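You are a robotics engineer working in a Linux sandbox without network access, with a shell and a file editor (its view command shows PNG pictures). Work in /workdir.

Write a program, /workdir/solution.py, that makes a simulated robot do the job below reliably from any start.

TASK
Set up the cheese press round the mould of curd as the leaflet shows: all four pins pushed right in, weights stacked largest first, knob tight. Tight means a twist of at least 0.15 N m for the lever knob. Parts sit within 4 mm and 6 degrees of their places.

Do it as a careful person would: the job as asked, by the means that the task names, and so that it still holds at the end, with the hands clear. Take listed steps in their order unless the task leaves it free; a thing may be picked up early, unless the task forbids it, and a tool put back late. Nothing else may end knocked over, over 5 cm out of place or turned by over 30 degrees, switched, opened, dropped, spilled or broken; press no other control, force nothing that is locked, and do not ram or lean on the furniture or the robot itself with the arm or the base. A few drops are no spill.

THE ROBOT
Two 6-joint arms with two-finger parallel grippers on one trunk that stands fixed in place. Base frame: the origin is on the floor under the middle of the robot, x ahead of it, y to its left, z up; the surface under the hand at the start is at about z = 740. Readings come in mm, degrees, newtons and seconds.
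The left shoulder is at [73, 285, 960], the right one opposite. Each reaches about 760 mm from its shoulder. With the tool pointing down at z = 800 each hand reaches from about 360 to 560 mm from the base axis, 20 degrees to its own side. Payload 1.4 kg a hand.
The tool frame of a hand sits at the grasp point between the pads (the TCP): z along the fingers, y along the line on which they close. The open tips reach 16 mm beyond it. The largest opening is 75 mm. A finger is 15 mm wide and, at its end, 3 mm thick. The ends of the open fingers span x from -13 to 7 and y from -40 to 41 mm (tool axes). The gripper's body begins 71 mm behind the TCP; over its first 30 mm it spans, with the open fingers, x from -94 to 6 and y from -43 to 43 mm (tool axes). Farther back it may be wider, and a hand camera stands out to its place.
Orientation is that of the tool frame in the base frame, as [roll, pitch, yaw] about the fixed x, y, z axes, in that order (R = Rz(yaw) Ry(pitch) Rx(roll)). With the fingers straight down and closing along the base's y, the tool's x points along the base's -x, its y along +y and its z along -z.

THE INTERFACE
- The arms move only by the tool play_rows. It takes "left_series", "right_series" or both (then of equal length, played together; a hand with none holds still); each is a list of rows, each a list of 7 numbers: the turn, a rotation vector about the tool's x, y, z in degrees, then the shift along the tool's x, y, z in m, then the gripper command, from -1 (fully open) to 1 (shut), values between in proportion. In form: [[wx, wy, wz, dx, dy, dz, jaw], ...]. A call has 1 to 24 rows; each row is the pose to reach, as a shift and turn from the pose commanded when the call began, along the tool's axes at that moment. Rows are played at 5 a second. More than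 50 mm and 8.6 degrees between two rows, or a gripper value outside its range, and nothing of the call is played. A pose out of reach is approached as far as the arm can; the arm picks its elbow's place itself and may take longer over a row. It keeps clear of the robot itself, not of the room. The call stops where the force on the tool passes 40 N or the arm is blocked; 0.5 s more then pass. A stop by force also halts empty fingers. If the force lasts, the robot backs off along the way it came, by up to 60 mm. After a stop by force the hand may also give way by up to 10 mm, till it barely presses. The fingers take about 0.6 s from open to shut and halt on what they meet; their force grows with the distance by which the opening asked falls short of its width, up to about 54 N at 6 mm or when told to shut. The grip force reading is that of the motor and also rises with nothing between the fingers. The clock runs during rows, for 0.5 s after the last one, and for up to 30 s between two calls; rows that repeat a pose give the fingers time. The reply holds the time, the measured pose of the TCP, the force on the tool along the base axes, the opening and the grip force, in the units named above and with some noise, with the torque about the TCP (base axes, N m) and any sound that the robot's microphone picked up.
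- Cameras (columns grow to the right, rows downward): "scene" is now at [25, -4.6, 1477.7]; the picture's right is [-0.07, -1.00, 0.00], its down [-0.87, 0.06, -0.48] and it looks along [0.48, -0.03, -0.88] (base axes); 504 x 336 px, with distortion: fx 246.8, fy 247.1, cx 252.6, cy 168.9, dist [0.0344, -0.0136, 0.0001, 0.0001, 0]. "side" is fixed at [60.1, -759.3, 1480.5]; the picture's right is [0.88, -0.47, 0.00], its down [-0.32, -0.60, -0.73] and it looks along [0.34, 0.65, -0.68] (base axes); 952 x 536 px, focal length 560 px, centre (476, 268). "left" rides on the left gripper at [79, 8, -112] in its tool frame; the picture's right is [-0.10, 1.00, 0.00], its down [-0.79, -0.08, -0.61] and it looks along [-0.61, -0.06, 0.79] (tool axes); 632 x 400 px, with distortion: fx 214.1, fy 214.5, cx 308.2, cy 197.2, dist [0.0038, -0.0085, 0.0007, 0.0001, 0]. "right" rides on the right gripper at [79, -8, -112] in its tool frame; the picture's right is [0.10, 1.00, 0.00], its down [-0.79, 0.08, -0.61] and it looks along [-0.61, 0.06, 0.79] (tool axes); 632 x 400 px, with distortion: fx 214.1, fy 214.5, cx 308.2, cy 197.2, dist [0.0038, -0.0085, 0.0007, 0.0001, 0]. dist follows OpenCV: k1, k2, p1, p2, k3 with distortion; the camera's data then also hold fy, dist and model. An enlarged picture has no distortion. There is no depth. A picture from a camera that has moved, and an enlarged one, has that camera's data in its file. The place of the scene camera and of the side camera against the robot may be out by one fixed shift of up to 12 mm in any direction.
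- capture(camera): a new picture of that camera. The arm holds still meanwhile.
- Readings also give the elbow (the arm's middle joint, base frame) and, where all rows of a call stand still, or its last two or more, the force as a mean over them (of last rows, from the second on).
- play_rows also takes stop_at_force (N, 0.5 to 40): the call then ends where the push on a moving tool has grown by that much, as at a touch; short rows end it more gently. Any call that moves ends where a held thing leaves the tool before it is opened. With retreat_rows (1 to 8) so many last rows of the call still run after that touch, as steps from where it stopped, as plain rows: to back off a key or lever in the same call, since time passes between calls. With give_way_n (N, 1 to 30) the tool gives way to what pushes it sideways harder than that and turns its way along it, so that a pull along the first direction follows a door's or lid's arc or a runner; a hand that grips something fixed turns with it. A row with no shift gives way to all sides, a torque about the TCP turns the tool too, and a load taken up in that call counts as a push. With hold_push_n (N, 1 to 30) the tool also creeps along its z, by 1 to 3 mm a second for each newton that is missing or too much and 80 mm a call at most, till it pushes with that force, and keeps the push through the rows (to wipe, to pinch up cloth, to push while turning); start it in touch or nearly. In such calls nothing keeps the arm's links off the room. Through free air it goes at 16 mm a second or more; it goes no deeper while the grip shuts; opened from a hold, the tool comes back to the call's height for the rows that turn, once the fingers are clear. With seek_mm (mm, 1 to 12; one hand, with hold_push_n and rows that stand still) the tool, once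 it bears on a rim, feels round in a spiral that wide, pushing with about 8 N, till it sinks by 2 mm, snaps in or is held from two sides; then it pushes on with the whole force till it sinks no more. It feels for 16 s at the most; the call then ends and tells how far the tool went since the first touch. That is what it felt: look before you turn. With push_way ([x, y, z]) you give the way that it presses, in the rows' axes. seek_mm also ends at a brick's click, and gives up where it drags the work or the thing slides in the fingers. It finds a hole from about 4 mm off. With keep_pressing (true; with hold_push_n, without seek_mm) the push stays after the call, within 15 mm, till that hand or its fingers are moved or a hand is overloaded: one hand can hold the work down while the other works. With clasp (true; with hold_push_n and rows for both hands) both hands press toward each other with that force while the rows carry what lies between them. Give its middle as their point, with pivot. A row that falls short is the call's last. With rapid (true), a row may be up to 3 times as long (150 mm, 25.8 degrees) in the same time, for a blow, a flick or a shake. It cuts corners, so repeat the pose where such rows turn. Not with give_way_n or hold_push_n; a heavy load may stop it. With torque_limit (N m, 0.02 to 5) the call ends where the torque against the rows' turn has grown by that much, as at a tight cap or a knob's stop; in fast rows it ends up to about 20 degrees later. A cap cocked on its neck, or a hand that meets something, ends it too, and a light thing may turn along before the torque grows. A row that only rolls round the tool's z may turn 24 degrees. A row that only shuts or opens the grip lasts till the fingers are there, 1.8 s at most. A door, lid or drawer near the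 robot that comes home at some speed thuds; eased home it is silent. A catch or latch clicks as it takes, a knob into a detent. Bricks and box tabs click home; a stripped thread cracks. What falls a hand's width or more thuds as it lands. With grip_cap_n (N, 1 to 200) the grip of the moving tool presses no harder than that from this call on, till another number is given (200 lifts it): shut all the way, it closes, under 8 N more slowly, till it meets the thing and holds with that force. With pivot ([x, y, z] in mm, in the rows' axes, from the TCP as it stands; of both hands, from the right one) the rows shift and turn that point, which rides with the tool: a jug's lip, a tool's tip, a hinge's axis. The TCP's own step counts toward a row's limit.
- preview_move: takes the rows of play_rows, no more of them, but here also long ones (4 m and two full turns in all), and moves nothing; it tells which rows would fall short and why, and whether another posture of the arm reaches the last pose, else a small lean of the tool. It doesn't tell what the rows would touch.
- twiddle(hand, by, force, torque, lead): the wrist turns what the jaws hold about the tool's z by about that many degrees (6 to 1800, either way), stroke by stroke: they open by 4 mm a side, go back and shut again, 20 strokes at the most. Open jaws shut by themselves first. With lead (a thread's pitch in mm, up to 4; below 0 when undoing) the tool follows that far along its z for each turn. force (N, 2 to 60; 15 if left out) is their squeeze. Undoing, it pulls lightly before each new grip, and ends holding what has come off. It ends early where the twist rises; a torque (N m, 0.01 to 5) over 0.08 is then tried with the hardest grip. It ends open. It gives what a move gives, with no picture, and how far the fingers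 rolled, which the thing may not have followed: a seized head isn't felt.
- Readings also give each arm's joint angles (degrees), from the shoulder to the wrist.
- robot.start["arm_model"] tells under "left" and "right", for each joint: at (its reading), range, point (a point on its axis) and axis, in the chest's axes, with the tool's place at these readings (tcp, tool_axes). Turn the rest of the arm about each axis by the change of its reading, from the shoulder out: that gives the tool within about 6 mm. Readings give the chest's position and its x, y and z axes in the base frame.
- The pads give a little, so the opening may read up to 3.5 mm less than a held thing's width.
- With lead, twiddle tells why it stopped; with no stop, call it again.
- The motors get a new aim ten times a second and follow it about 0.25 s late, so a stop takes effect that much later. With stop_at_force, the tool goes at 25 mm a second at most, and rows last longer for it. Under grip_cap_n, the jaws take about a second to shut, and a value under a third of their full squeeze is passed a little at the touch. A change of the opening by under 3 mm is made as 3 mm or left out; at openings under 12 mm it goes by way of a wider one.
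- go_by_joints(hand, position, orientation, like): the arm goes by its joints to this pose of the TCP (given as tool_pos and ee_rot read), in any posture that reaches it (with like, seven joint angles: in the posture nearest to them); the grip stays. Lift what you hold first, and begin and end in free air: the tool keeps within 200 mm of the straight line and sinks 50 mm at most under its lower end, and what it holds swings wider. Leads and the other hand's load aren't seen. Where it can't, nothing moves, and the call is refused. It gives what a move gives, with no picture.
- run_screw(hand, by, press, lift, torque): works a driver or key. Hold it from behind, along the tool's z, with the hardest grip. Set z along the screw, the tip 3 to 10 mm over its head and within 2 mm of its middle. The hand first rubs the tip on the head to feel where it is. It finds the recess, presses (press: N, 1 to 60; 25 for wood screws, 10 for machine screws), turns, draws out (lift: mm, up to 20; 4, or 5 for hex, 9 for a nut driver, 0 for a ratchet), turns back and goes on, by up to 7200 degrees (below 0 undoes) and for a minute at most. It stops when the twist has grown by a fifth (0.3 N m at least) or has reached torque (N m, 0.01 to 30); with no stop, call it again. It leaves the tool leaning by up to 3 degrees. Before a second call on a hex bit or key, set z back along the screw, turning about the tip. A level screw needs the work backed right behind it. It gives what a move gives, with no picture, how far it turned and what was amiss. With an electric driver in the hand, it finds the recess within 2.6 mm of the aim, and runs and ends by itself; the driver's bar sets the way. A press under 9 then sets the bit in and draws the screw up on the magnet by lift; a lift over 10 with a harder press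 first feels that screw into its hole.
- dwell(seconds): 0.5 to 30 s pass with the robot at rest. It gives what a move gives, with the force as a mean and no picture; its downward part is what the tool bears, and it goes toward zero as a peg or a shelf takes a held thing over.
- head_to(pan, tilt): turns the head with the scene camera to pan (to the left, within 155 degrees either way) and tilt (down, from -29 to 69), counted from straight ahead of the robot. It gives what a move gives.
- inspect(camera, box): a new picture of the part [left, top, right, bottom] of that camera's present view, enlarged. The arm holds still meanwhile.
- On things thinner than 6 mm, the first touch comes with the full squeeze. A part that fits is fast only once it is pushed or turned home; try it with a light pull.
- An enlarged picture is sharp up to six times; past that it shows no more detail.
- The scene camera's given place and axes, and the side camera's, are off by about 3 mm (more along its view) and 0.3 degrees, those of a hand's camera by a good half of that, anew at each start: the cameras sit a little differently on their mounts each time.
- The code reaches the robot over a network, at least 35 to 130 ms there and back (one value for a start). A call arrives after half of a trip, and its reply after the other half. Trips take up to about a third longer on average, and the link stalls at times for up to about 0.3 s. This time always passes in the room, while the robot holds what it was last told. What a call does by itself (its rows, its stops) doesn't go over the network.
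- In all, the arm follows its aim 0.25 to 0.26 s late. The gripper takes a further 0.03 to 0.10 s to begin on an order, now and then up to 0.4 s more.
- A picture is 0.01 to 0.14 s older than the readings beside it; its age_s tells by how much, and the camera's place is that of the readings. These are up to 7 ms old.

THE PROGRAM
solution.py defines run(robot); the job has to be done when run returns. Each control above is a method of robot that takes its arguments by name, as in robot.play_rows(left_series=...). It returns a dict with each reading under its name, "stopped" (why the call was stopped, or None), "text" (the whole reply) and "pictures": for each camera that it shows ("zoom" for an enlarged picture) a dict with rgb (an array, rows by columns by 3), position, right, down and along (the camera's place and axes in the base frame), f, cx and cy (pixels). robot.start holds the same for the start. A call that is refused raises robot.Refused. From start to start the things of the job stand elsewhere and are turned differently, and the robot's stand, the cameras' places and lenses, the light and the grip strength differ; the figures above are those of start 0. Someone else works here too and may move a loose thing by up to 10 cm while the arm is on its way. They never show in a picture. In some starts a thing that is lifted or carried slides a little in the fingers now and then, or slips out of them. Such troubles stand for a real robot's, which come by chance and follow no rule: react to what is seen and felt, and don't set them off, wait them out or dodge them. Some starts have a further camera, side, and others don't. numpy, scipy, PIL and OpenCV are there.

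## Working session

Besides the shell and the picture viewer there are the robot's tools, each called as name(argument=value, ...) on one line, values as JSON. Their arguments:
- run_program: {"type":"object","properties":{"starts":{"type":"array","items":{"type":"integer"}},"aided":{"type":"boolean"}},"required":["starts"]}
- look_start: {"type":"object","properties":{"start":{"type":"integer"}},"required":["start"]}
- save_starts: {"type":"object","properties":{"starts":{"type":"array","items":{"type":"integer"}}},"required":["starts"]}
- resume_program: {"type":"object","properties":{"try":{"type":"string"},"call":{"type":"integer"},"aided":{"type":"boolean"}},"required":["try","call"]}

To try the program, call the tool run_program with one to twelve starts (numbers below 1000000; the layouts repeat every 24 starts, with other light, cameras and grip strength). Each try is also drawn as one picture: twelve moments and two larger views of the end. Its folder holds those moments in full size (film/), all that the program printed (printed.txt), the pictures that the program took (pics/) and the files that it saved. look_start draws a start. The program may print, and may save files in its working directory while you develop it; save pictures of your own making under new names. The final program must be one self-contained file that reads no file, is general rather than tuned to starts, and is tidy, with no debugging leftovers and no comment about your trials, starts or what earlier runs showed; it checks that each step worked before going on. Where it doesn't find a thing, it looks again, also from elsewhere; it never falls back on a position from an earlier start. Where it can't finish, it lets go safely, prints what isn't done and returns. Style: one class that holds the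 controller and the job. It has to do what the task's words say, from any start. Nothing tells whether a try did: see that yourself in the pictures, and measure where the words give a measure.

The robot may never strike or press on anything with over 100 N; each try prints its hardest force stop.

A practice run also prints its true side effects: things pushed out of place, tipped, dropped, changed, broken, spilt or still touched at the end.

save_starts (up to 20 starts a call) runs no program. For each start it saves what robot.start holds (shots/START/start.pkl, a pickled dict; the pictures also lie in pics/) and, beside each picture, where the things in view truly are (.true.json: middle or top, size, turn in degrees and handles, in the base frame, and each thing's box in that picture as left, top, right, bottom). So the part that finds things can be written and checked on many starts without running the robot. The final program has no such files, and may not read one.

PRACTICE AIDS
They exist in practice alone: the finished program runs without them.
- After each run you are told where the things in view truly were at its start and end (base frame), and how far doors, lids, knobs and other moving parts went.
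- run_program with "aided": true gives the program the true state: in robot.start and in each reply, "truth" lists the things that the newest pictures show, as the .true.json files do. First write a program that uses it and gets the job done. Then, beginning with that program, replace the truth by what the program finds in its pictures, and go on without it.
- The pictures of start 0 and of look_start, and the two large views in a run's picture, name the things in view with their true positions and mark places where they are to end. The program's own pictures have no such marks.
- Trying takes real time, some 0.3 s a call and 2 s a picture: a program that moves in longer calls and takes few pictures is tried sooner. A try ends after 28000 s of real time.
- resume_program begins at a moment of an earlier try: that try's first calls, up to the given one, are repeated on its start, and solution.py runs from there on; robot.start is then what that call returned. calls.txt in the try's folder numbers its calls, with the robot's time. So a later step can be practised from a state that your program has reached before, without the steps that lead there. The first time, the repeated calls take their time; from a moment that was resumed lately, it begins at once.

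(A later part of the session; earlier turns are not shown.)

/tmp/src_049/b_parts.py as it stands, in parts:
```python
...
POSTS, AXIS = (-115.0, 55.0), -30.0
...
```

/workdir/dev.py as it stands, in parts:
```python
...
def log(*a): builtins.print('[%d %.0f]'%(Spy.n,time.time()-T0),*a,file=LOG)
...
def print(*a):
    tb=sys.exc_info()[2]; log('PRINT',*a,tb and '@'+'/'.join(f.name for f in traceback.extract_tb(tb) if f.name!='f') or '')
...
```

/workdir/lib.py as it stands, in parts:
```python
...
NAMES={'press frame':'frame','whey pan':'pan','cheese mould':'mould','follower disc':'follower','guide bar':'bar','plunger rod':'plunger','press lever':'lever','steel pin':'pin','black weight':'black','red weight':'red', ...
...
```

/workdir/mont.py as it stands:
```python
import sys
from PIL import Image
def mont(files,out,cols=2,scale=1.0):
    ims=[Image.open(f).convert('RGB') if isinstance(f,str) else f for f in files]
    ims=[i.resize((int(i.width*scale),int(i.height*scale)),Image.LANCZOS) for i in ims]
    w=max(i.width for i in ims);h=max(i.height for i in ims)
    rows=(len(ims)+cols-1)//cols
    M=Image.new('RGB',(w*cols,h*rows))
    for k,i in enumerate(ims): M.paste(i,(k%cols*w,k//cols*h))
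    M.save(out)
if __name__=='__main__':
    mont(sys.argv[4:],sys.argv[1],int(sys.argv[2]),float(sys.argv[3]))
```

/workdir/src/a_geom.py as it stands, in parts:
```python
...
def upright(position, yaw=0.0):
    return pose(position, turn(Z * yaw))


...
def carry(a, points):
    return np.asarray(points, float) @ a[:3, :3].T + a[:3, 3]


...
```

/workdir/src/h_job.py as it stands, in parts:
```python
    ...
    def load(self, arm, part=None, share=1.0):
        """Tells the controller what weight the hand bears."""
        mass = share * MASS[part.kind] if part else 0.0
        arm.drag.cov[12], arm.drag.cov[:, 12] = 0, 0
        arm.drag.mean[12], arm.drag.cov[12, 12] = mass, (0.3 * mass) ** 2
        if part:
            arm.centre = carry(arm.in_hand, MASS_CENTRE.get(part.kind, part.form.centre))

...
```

```bash
cd /workdir; cat jl.py; cat > t72.py <<'E'
import pickle,sys,numpy as np
np.set_printoptions(precision=2,suppress=True,linewidth=200)
f=open('runs/%s/joints.pkl'%sys.argv[1],'rb')
while 1:
    try: d=pickle.load(f)
    except EOFError: break
    if 'n' in d and d['n']>=int(sys.argv[2]):
        if abs(d['cmds'][-1]-d['m0']).max()>30 and d['op']<45: print(d['n'],'op %.1f'%d['op'],'M',np.array(d['M']),'F',np.array(d['F']),'moved',(d['m1']-d['m0']).round(0),'lag',(d['cmds'][-1]-d['m1']).round(1))
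E
python t72.py 050_start170 712; python t72.py 050_start177 700
```

```text
from lib import *
def rows(r):
    r=str(r); p='runs/%03d_start%s/joints.pkl'%(int(r.split('.')[0]),r.split('.')[1] if '.' in r else '*')
    f=open(glob.glob(p)[0],'rb'); out=[]
    while True:
        try: d=pickle.load(f)
        except EOFError: return out
        if 'want' in d: out[-1].update(d)
        else: out.append(d)
_st=pickle.load(open('shots/0/start.pkl','rb')); ARMS={h:make_arm(h,_st['arm_model'][h],np.array(_st['chest position'])) for h in('left','right')}
if __name__=='__main__':
    f=lambda a:' '.join('%5.1f'%x for x in a)
    for d in rows(sys.argv[1]):
        if int(sys.argv[2])<=d['n']<=int(sys.argv[3]):
            a=ARMS[d['arm']]; c,m,m0=tool_at(a,d['cmds'][-1]),tool_at(a,d['m1']),tool_at(a,d['m0'])
            print(d['n'],len(d['cmds']),'moved',f(m[:3,3]-m0[:3,3]),'|lead',f(c[:3,3]-m[:3,3]),'%.1f'%apart(c,m)[1],'|jl',f(d['cmds'][-1]-d['m1']),'F',d['F'],'m %.2f'%d['drag'][12],d['op'])
719 op 32.9 M [ 0.02  0.   -0.04] F [4.  2.9 2.2] moved [ 20.  -5.   6.  -8. -68. 106.] lag [ 2.1  7.2 -8.8 10.7 -5.8 15.9]
728 op 32.2 M [0.23 0.04 0.1 ] F [-4.1 -7.8  0. ] moved [ 21.  -5.   6.  -8. -73. 125.] lag [ 1.   2.5 -3.2  3.  -2.4  6.7]
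732 op 31.1 M [0.08 0.07 0.11] F [-5.1 -6.1  0. ] moved [ 21.  -6.   8. -10. -73. 124.] lag [ 0.9  3.2 -4.3  4.2 -2.6  7.2]
736 op 30.1 M [-0.14  0.24  0.09] F [-3.5 -5.9 -0.7] moved [ 21.  -4.   6.  -7. -73. 121.] lag [ 0.7  2.6 -3.9  3.8 -2.4  8.1]
745 op 31.5 M [-0.21  0.29  0.12] F [-5.4 -5.2 -0.8] moved [ 22.  -4.   6.  -7. -73. 120.] lag [ 0.7  2.9 -4.5  4.  -2.7  8.9]
749 op 32.6 M [-0.29  0.32  0.11] F [-4.9 -5.3 -0.1] moved [ 22.  -3.   4.  -5. -72. 119.] lag [ 0.6  2.7 -4.1  3.5 -2.7  9. ]
753 op 32.9 M [-0.22  0.28  0.09] F [-4.4 -5.4  0.4] moved [ 22.  -3.   5.  -5. -73. 120.] lag [ 0.5  2.5 -3.9  3.4 -2.3  8.4]
757 op 32.8 M [-0.2   0.21  0.11] F [-4.3 -4.1  0.1] moved [ 22.  -3.   5.  -5. -73. 120.] lag [ 0.6  2.8 -3.9  3.2 -2.5  8.2]
766 op 31.5 M [-0.34  0.17  0.11] F [-2.6 -4.7  0.6] moved [ 22.  -3.   5.  -5. -74. 119.] lag [ 0.7  2.5 -4.   3.6 -1.5  8.4]
770 op 30.1 M [-0.25  0.24  0.11] F [-4.2 -5.5 -0.5] moved [ 22.  -3.   4.  -4. -72. 119.] lag [ 0.6  2.6 -3.9  3.3 -2.8  8.6]
774 op 31.1 M [-0.2   0.26  0.05] F [-4.  -4.4  0.4] moved [ 22.  -3.   5.  -5. -73. 119.] lag [ 0.5  2.9 -4.1  3.7 -2.4  8.7]
778 op 32.4 M [-0.25  0.28  0.1 ] F [-4.4 -4.6 -0.5] moved [ 22.  -4.   6.  -6. -73. 120.] lag [ 0.6  3.  -4.4  3.4 -2.6  8.6]
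787 op 32.9 M [-0.34  0.33  0.11] F [-3.3 -5.2  0.2] moved [ 21.  -3.   4.  -4. -73. 119.] lag [ 0.7  2.3 -4.   3.3 -2.1  8.9]
791 op 32.8 M [-0.29  0.26  0.08] F [-3.7 -5.4  0.2] moved [ 22.  -4.   6.  -6. -73. 119.] lag [ 0.6  2.8 -4.2  4.  -2.2  8.7]
795 op 31.9 M [-0.11  0.16  0.1 ] F [-4.1 -5.8  1.4] moved [ 22.  -3.   4.  -5. -73. 120.] lag [ 0.7  2.3 -3.6  2.9 -2.7  8. ]
799 op 30.1 M [-0.17  0.13  0.09] F [-3.8 -5.2  0.1] moved [ 22.  -3.   4.  -4. -73. 120.] lag [ 0.4  2.8 -3.9  3.4 -1.7  7.7]
808 op 30.4 M [-0.15  0.26  0.12] F [-4.2 -5.2  0. ] moved [ 22.  -3.   4.  -4. -74. 119.] lag [ 0.6  3.1 -3.8  3.3 -1.9  8.4]
812 op 31.9 M [-0.21  0.32  0.05] F [-3.8 -4.2  0.1] moved [ 22.  -3.   4.  -4. -73. 119.] lag [ 0.4  2.7 -4.   3.2 -2.5  8.4]
816 op 32.6 M [-0.29  0.31  0.08] F [-4.3 -4.4 -0.7] moved [ 22.  -3.   5.  -5. -73. 120.] lag [ 0.5  2.6 -3.7  3.2 -2.2  8.5]
820 op 29.9 M [-0.1   0.13 -0.09] F [0.1 0.8 0. ] moved [ 21.  -3.   5.  -5. -73. 118.] lag [ 0.8  2.8 -4.2  4.6 -2.4  9.7]
829 op 28.6 M [-0.03  0.03  0.27] F [-2.  -7.1 -4.1] moved [ 21.   2.  -2.   2. -75. 118.] lag [ 1.2  0.8 -1.2  1.8  1.4  3. ]
833 op 26.5 M [ 0.08 -0.06  0.29] F [-0.4 -7.5 -3.6] moved [ 21.   2.  -2.   1. -75. 119.] lag [ 1.   0.9 -1.2  2.4  1.4  2.5]
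837 op 26.3 M [ 0.11 -0.08  0.32] F [-2.2 -7.5 -4.2] moved [ 21.   1.  -1.   0. -75. 121.] lag [ 1.1  0.9 -1.   2.2  1.5  2.2]
841 op 31.0 M [ 0.05 -0.03 -0.12] F [-6.  -0.3  0.2] moved [  3.  -9.  12. -16.  -9.  19.] lag [ 19.2  10.3 -13.7  17.4 -64.7 104.6]
850 op 0.0 M [-0.01  0.02  0.05] F [-0.2 -1.  -0.1] moved [ 22.  -1.   1.  -2. -77. 122.] lag [ 0.9  2.5 -1.8  2.7  2.1  3.7]
854 op 32.8 M [-0.07  0.06  0.25] F [-3.1 -6.1 -5.6] moved [ 21.   2.  -3.   3. -73. 117.] lag [ 0.8  0.7 -1.6  1.6 -0.5  2.9]
858 op 32.8 M [0.03 0.16 0.24] F [-3.5 -6.4 -3.9] moved [ 21.   2.  -2.   2. -73. 119.] lag [ 0.7  1.2 -1.7  2.2 -0.2  2.7]
862 op 32.8 M [0.05 0.04 0.28] F [-2.3 -5.5 -3.6] moved [ 21.   1.  -2.   1. -74. 121.] lag [ 0.8  0.8 -1.3  1.7 -0.5  2.4]
871 op 32.8 M [0.03 0.04 0.24] F [-2.5 -7.1 -4.7] moved [ 22.   1.  -3.   2. -74. 119.] lag [ 0.7  0.7 -1.5  2.2 -0.5  2.7]
875 op 28.3 M [0.05 0.04 0.12] F [-1.8 -5.8 -4.1] moved [ 22.   1.  -2.   1. -75. 122.] lag [ 0.9  0.7 -1.   1.9  1.   0.9]
879 op 31.9 M [ 0.06  0.01 -0.26] F [-2.8 -0.7  0.1] moved [  5. -12.  15. -21. -17.  33.] lag [ 16.9  14.4 -18.7  23.5 -56.7  89.8]
888 op 30.1 M [ 0.01 -0.08 -0.18] F [-5.   0.7  1. ] moved [  3. -10.  14. -17. -10.  22.] lag [ 19.6  12.  -14.7  17.7 -65.1 104.2]
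707 op 30.3 M [-0.33  0.07  0.07] F [-4.5 -5.6 -0.6] moved [ 23.  -2.   3.  -3. -76. 131.] lag [ 0.3  2.4 -2.9  3.1 -0.3  5.4]
711 op 30.3 M [-0.26  0.1   0.07] F [-3.1 -5.2 -3.6] moved [ 23.  -2.   4.  -4. -75. 131.] lag [ 0.4  2.2 -3.2  3.1 -1.2  5.4]
715 op 29.9 M [-0.25  0.09  0.07] F [-3.7 -6.7 -3.1] moved [ 22.  -2.   3.  -3. -75. 131.] lag [ 0.4  2.  -3.1  2.8 -1.2  5.6]
719 op 29.6 M [-0.26  0.15  0.08] F [-3.6 -4.5 -1.7] moved [ 22.  -2.   4.  -4. -75. 130.] lag [ 0.4  2.4 -3.2  3.4 -1.   5.8]
728 op 30.3 M [-0.25  0.17  0.09] F [-3.6 -5.9 -0.3] moved [ 22.  -2.   3.  -3. -76. 130.] lag [ 0.6  2.1 -2.8  2.7 -0.6  5.7]
732 op 30.3 M [-0.23  0.21  0.15] F [-3.9 -5.4 -1. ] moved [ 22.  -2.   3.  -3. -75. 130.] lag [ 0.3  2.3 -3.2  3.2 -0.8  6. ]
736 op 30.9 M [-0.18 -0.01  0.16] F [-2.5 -5.6  0.9] moved [ 22.  -2.   3.  -4. -76. 131.] lag [ 0.7  1.8 -2.5  3.3 -0.1  5.2]
740 op 32.0 M [-0.05 -0.02  0.33] F [-3.  -8.3 -4.9] moved [ 22.  -2.   3.  -4. -76. 131.] lag [ 0.7  2.  -3.1  3.5 -0.5  5.7]
749 op 0.0 M [-0.07  0.05  0.01] F [ 1.1  0.  -0.7] moved [ 21.  -1.   1.  -3. -80. 132.] lag [ 1.4  1.9 -1.9  3.   4.2  3.6]
753 op 31.6 M [-0.1   0.02  0.28] F [-2.6 -7.4 -4.4] moved [ 22.   1.  -2.   3. -75. 129.] lag [ 0.7  0.8 -1.5  1.1 -0.4  2.2]
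757 op 28.6 M [ 0.03 -0.02  0.34] F [-0.3 -7.7 -4.9] moved [ 22.   2.  -3.   2. -77. 130.] lag [ 1.1  0.9 -1.5  2.4  0.9  2.1]
761 op 30.6 M [ 0.   -0.03 -0.21] F [-6.4 -0.4  1.1] moved [  2. -11.  15. -19.  -8.  23.] lag [ 20.3  11.8 -16.4  20.7 -67.5 110.7]
770 op 30.3 M [ 0.08 -0.02 -0.18] F [-4.9 -0.5 -0.4] moved [  2. -11.  15. -18.  -8.  22.] lag [ 20.9  11.4 -15.1  18.9 -68.8 113.5]
```

```bash
cd /workdir; export OMP_NUM_THREADS=1; cat > t73.py <<'E'
from lib import *
rows=[]
for d in sorted(glob.glob('runs/0[45][0689]_start*')):
    fs=sorted(glob.glob(d+'/L*.pkl'))
    if not fs or not os.path.exists(d+'/log.txt') or 'is set up' not in open(d+'/log.txt').read(): continue
    T={}
    for f in fs[::-1]:
        for t in pickle.load(open(f,'rb'))['truth'] or []: T.setdefault(NAMES[t['name']],t)
        if all(k in T for k in('frame','pan','mould','follower','plunger','bar')): break
    F=upright((*T['frame']['centre'][:2],740),T['frame']['yaw']); ax=carry(F,(AXIS,0,0))[:2]
    o=np.array([np.array(T[k]['centre'][:2])-ax for k in('pan','mould','follower','plunger','bar')])
    rows.append(o); print(d[5:],' '.join('%5.1f %5.1f |'%tuple(x) for x in o),'yaw',T['frame']['yaw'],'tilt',T['plunger']['tilt'])
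rows=np.array(rows); print(rows.mean(0),rows.std(0),np.linalg.norm(rows,axis=2).max(0)); print(T['pan'])
E
python t73.py
```

```text
046_start132   0.1   0.2 |   1.1   1.2 |   1.1   1.2 |   1.1   1.2 |   0.1   0.2 | yaw -84.0 tilt 0
046_start133   1.5  -0.7 |   1.5   0.3 |   2.5   0.3 |   1.5   0.3 |   0.5  -0.7 | yaw -121.0 tilt 0
046_start134  -0.2   1.2 |   1.8   2.2 |   2.8   2.2 |   2.8   1.2 |   1.8   1.2 | yaw -112.0 tilt 0
046_start135   1.5  -1.1 |   2.5  -0.1 |   2.5  -0.1 |   1.5  -0.1 |   0.5  -0.1 | yaw -152.0 tilt 0
046_start136   2.0   0.0 |   3.0   1.0 |   3.0   1.0 |   2.0   1.0 |   1.0   1.0 | yaw -120.0 tilt 0
046_start137   1.1   0.6 |   1.1   1.6 |   2.1   2.6 |   2.1   1.6 |   1.1   0.6 | yaw -122.0 tilt 0
046_start138   0.5  -1.2 |   1.5   0.8 |   2.5  -0.2 |   1.5   0.8 |   0.5  -0.2 | yaw -119.0 tilt 0
046_start139   1.5   0.8 |   2.5   1.8 |   2.5   1.8 |   2.5   0.8 |   1.5   0.8 | yaw -119.0 tilt 0
046_start141   0.3   0.2 |   1.3   0.2 |   2.3   1.2 |   1.3   1.2 |   1.3   0.2 | yaw -74.0 tilt 0
046_start142   1.5   1.3 |   1.5   2.3 |   2.5   1.3 |   1.5   1.3 |   0.5   0.3 | yaw -121.0 tilt 0
046_start143   0.1   0.6 |  -0.9   1.6 |   0.1   0.6 |   0.1  -0.4 |  -0.9  -0.4 | yaw -122.0 tilt 0
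048_start144   1.3  -0.2 |   2.3   1.8 |   2.3   2.8 |   1.3   1.8 |   0.3   0.8 | yaw -70.0 tilt 0
048_start145  -0.0   2.2 |  -0.0   3.2 |   1.0   2.2 |   1.0   1.2 |  -0.0   1.2 | yaw -159.0 tilt 0
048_start146   0.8   0.2 |   1.8   1.2 |   2.8   0.2 |   1.8   0.2 |   0.8  -0.8 | yaw -112.0 tilt 0
048_start147   0.5   2.8 |   1.5   2.8 |   2.5   1.8 |   1.5   0.8 |   0.5   0.8 | yaw -119.0 tilt 0
048_start149   0.7   0.8 |   1.7   1.8 |   2.7   0.8 |   1.7   0.8 |   0.7   0.8 | yaw -110.0 tilt 0
048_start150   1.3  -0.6 |   3.3  -0.6 |   3.3  -0.6 |   2.3  -0.6 |   1.3  -0.6 | yaw -153.0 tilt 0
048_start151   2.0   0.0 |   1.0   1.0 |   2.0   1.0 |   2.0   0.0 |   1.0   0.0 | yaw -120.0 tilt 0
048_start152   2.2   0.5 |   2.2   1.5 |   1.2   2.5 |   1.2   1.5 |   0.2   0.5 | yaw -80.0 tilt 0
048_start153   1.7  -0.2 |   1.7   0.8 |   1.7   1.8 |   0.7   0.8 |  -0.3   0.8 | yaw -110.0 tilt 0
048_start154   1.5   0.8 |   1.5   0.8 |   1.5   1.8 |   0.5   1.8 |   0.5   0.8 | yaw -61.0 tilt 0
048_start164  -1.0   1.0 |   0.0   1.0 |   1.0   1.0 |   1.0   0.0 |   0.0   0.0 | yaw -120.0 tilt 0
049_start155   2.2  -1.0 |   2.2  -0.0 |   2.2   1.0 |   1.2   1.0 |   0.2  -0.0 | yaw -111.0 tilt 0
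049_start156  -0.2   1.0 |   0.8   2.0 |   1.8   2.0 |   0.8   1.0 |   0.8   0.0 | yaw -75.0 tilt 0
049_start157   2.0   1.0 |   2.0   2.0 |   3.0   1.0 |   2.0   0.0 |   1.0   0.0 | yaw -120.0 tilt 0
049_start158   2.5  -1.2 |   3.5  -1.2 |   3.5  -0.2 |   1.5  -0.2 |   0.5  -0.2 | yaw -119.0 tilt 0
049_start160   1.5  -0.2 |   2.5   1.8 |   2.5   0.8 |   2.5  -0.2 |   0.5  -0.2 | yaw -119.0 tilt 0
049_start161   1.0   1.0 |   2.0   2.0 |   2.0   1.0 |   1.0   1.0 |   0.0   0.0 | yaw -120.0 tilt 0
049_start162   2.0  -2.0 |   2.0   0.0 |   2.0   1.0 |   1.0   0.0 |   0.0   0.0 | yaw -120.0 tilt 0
049_start163   1.2  -0.4 |   1.2   0.6 |   2.2   1.6 |   1.2   0.6 |   0.2   0.6 | yaw -109.0 tilt 0
049_start165   1.5  -0.2 |   1.5   0.8 |   3.5   0.8 |   2.5  -0.2 |   1.5  -0.2 | yaw -119.0 tilt 0
049_start166   2.0   1.0 |   3.0   1.0 |   3.0   2.0 |   2.0   1.0 |   1.0   0.0 | yaw -120.0 tilt 0
049_start167   0.1   1.6 |   1.1   2.6 |   2.1   1.6 |   1.1   0.6 |   0.1   0.6 | yaw -122.0 tilt 0
050_start168   0.5   1.0 |   0.5   2.0 |   2.5   2.0 |   1.5   1.0 |   0.5   0.0 | yaw -89.0 tilt 0
050_start169   1.0   0.2 |   2.0   0.2 |   3.0   0.2 |   1.0  -0.8 |   1.0  -0.8 | yaw -159.0 tilt 0
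050_start170   1.5   0.3 |   2.5   1.3 |   3.5   1.3 |   2.5   0.3 |   1.5   0.3 | yaw -121.0 tilt 0
050_start171   1.5  -0.2 |   3.5   0.8 |   2.5   0.8 |   2.5  -0.2 |   0.5  -0.2 | yaw -119.0 tilt 0
050_start172   0.7   0.8 |   1.7   0.8 |   1.7   0.8 |   1.7   0.8 |  -0.3  -0.2 | yaw -110.0 tilt 0
050_start173   1.7  -0.2 |   1.7   0.8 |   1.7   0.8 |   1.7  -0.2 |   0.7  -0.2 | yaw -110.0 tilt 0
050_start174   0.5   1.9 |   1.5   1.9 |   2.5   0.9 |   2.5  -0.1 |   1.5  -0.1 | yaw -152.0 tilt 0
050_start175   0.0   0.0 |   1.0   1.0 |   2.0   1.0 |   1.0   0.0 |   0.0   0.0 | yaw -120.0 tilt 0
050_start176   2.7   0.4 |   2.7   0.4 |   2.7   2.4 |   1.7   2.4 |   0.7   1.4 | yaw -81.0 tilt 0
050_start177   2.2  -0.4 |   2.2   0.6 |   2.2   1.6 |   1.2   1.6 |   0.2   0.6 | yaw -109.0 tilt 0
050_start178   0.8   0.6 |  -0.2   2.6 |  -0.2   1.6 |  -0.2   1.6 |  -1.2   0.6 | yaw -71.0 tilt 0
050_start183   1.3   0.4 |   3.3   0.4 |   3.3  -0.6 |   2.3  -0.6 |   0.3   0.4 | yaw -153.0 tilt 0
[[1.13 0.32]
 [1.73 1.16]
 [2.25 1.16]
 [1.53 0.61]
 [0.53 0.21]] [[0.83 0.92]
 [0.95 0.91]
 [0.8  0.82]
 [0.66 0.75]
 [0.61 0.53]] [2.81 3.67 3.77 3.01 2.12]
{'name': 'whey pan', 'centre': [515.0, -82.0, 780.0], 'size': [116.0, 116.0, 20.0], 'yaw': -101.0, 'tilt': 0, 'foot_top_z': [770.0, 790.0]}
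```

```bash
cd /workdir; for s in 168 170 171 175 183; do echo $s; sed -n '/state mould/,/state follower/p' runs/050_start$s/log.txt | grep -v steady | tail -9 | cut -c1-240; done
```

```text
168
[51 294] travel right [429.  19. 871.] miss [-1.4  0.6 -5.2] m 0.36
[53 299] look r hand [-0.8  1.4  1.7] [ 0.2  0.3 -0. ] held [-0.2 -0.   0.3] [-0.1 -0.2 -0.2] focus [-0.5  0.2  0. ] [0.  0.  0.5] fram:291/0.68 moul:258/0.80
[59 317] look r hand [-1.2  0.5 -1.6] [-0.1  0.3 -0. ] held [ 0.  -0.1 -0.3] [0.  0.  0.1] fram:258/0.72 moul:388/0.80
[61 329]    gate short 8.7 lat [ 0.5 -1.1] F [ 1.1 -0.4  0.8] rot [ 0.1  0.  -0. ]
[62 334]    plunged depth 5 short 0.1 lat [ 0.8 -0.8] F [ 0.9 -0.2  1.5] rot [ 0.2 -0.1 -0.1]
[63 337]  fed short -0.0 lat [ 1.3 -0.6] F [1.9 1.  4.6] rot [ 0.3 -0.  -0. ]
[69 353] look r hand [0.2 0.4 2.7] [ 0.1 -0.2 -0.1] focus [ 0.8  0.8 -0.7] [ 0.  -0.1 -0. ] TRUE [(array([-31. ,   0.5,  69. ]), 0)] est [-31.2   1.1  68.3] fram:357/0.69 moul:287/0.84
[69 353] SEATED mould True short -0.7
[69 353] ==== state follower t 141.2
170
[109 479] travel right [476.  -4. 870.] miss [-1.1 -3.  -4.5] m 0.25
[111 483] look r hand [ 0.4 -0.5  0.4] [ 0.1  0.  -0. ] held [-0.1  0.1  0.3] [-0.3  0.1  0. ] focus [-0.5 -0.5  0. ] [0.  0.  0.2] fram:188/0.74 moul:304/0.64
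[115 494] look r hand [-0.6 -0.2 -0.6] [-0.1 -0.   0. ] held [ 0.   0.1 -0.8] [ 0.3 -0.4  0.2] fram:202/0.66 moul:415/0.64
[117 507]    gate short 9.2 lat [ 0.  -0.3] F [0.9 0.8 1.1] rot [0.1 0.1 0.2]
[118 511]    plunged depth 5 short 0.3 lat [ 1.8 -1.1] F [ 0.7 -0.8  2.2] rot [ 0.3 -0.1  0.1]
[119 514]  fed short -0.0 lat [ 1.4 -1.5] F [0.5 0.9 3.6] rot [ 0.2 -0.2  0.1]
[125 527] look r hand [ 0.2 -0.3  2.2] [ 0.1 -0.2  0. ] focus [ 1.4  1.1 -0.4] [ 0.1  0.2 -0.1] TRUE [(array([-32.4,   1.5,  69. ]), 0)] est [-33.2   1.   68.6] fram:238/0.74 moul:343/0.72
[125 527] SEATED mould True short -0.4
[125 527] ==== state follower t 247.4
171
[90 417] travel right [496. -60. 871.] miss [-2.1 -2.  -4.7] m 0.25
[93 425] look r hand [1.1 2.1 0.8] [ 0.  -0.1 -0.3] held [-0.1  0.2  0.4] [-0.3  0.1 -0. ] focus [-0.7 -0.6  0. ] [ 0.   0.  -0.2] fram:242/0.72 moul:303/0.59
[97 437] look r hand [-0.1  0.1 -0.9] [-0.1  0.1  0. ] held [ 0.1 -0.1 -0.5] [ 0.3 -0.3  0.1] fram:277/0.65 moul:418/0.58
[98 442]    gate short 8.5 lat [-0.3 -0.1] F [ 1.  -0.1  0.4] rot [ 0.1 -0.   0.1]
[99 447]    plunged depth 5 short -0.1 lat [ 0.5 -1.1] F [1.6 0.  2.4] rot [ 0.2 -0.2  0.2]
[100 452]  fed short -0.3 lat [ 0.6 -1.4] F [ 2.2 -0.5  4.6] rot [ 0.2 -0.3  0.1]
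[105 465] look r hand [-0.2  0.   1.4] [-0. -0. -0.] focus [ 1.3  0.7 -0.6] [ 0.1  0.1 -0.1] TRUE [(array([-31.9,   1.8,  69. ]), 0)] est [-32.5   2.1  68.4] fram:271/0.69 moul:343/0.60
[105 465] SEATED mould True short -0.6
[105 465] ==== state follower t 205.0
175
[104 455] travel left [416. 353. 871.] miss [-1.3 -0.7 -0.2] m 0.26
[106 459] look l hand [-0.2 -0.1 -0.4] [ 0.   0.1 -0.1] held [-0.1 -0.   0.2] [-0.  -0.1 -0.1] focus [-2.4  0.   0. ] [0. 0. 0.] fram:260/0.68 moul:304/0.70
[110 472] look l hand [-0.3  0.9 -0.1] [-0.  0.  0.] held [ 0.1  0.3 -0.6] [ 0.2 -0.2  0.2] fram:286/0.60 moul:511/0.73
[111 477]    gate short 9.0 lat [0.6 0.1] F [ 0.2 -0.9  1.1] rot [-0.1 -0.  -0.1]
[112 481]    plunged depth 5 short -0.5 lat [ 1.8 -0.5] F [0.1 0.8 2.5] rot [ 0.2  0.  -0. ]
[113 484]  fed short -0.4 lat [ 1.7 -0.6] F [-1.4  1.9  3.9] rot [ 0.2 -0.  -0.1]
[118 495] look l hand [ 0.6 -0.4  2.8] [-0.  -0.2 -0.1] focus [ 0.6  1.1 -0.3] [ 0.1  0.1 -0. ] TRUE [(array([-30.5,   0.9,  69. ]), 0)] est [-31.1   0.2  68.7] fram:362/0.70 moul:325/0.76
[118 495] SEATED mould True short -0.3
[118 495] ==== state follower t 214.4
183
[154 666] travel right [506. -44. 871.] miss [ 0.9 -3.  -1.5] m 0.28
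[156 671] look r hand [0.6 0.9 0.5] [ 0.4 -0.1 -0.3] held [ 0.  -0.2  2.1] [-0.3 -3.3 -0.7] focus [-0.7 -0.6  0. ] [ 0.   0.  -0.1] fram:187/0.70 moul:315/0.71
[161 685] look r hand [-0.9  0.1 -1.6] [-0.1  0.2  0.2] held [ 1.  -0.1  3.3] [-0.3 -2.9  0.4] fram:225/0.60 moul:515/0.71
[163 696]    gate short 6.0 lat [-1.1  1.8] F [-1.3 -1.4  0.3] rot [-0.1  0.4 -0.2]
[164 700]    plunged depth 5 short 0.3 lat [ 0.6 -0.3] F [ 0.7 -0.1  1.2] rot [ 0.1  0.2 -0.2]
[165 703]  fed short -1.4 lat [ 0.2 -1.1] F [4.9 3.1 1.5] rot [-0.  -0.1 -0.1]
[170 713] look r hand [0.  0.5 1.7] [ 0.1 -0.1  0. ] focus [ 1.3  0.8 -0.4] [0.3 0.1 0. ] TRUE [(array([-33.1,   1.1,  69. ]), 0)] est [-33.    1.2  68.6] fram:233/0.75 moul:327/0.69
[170 713] SEATED mould True short -0.4
[170 713] ==== state follower t 335.8
```

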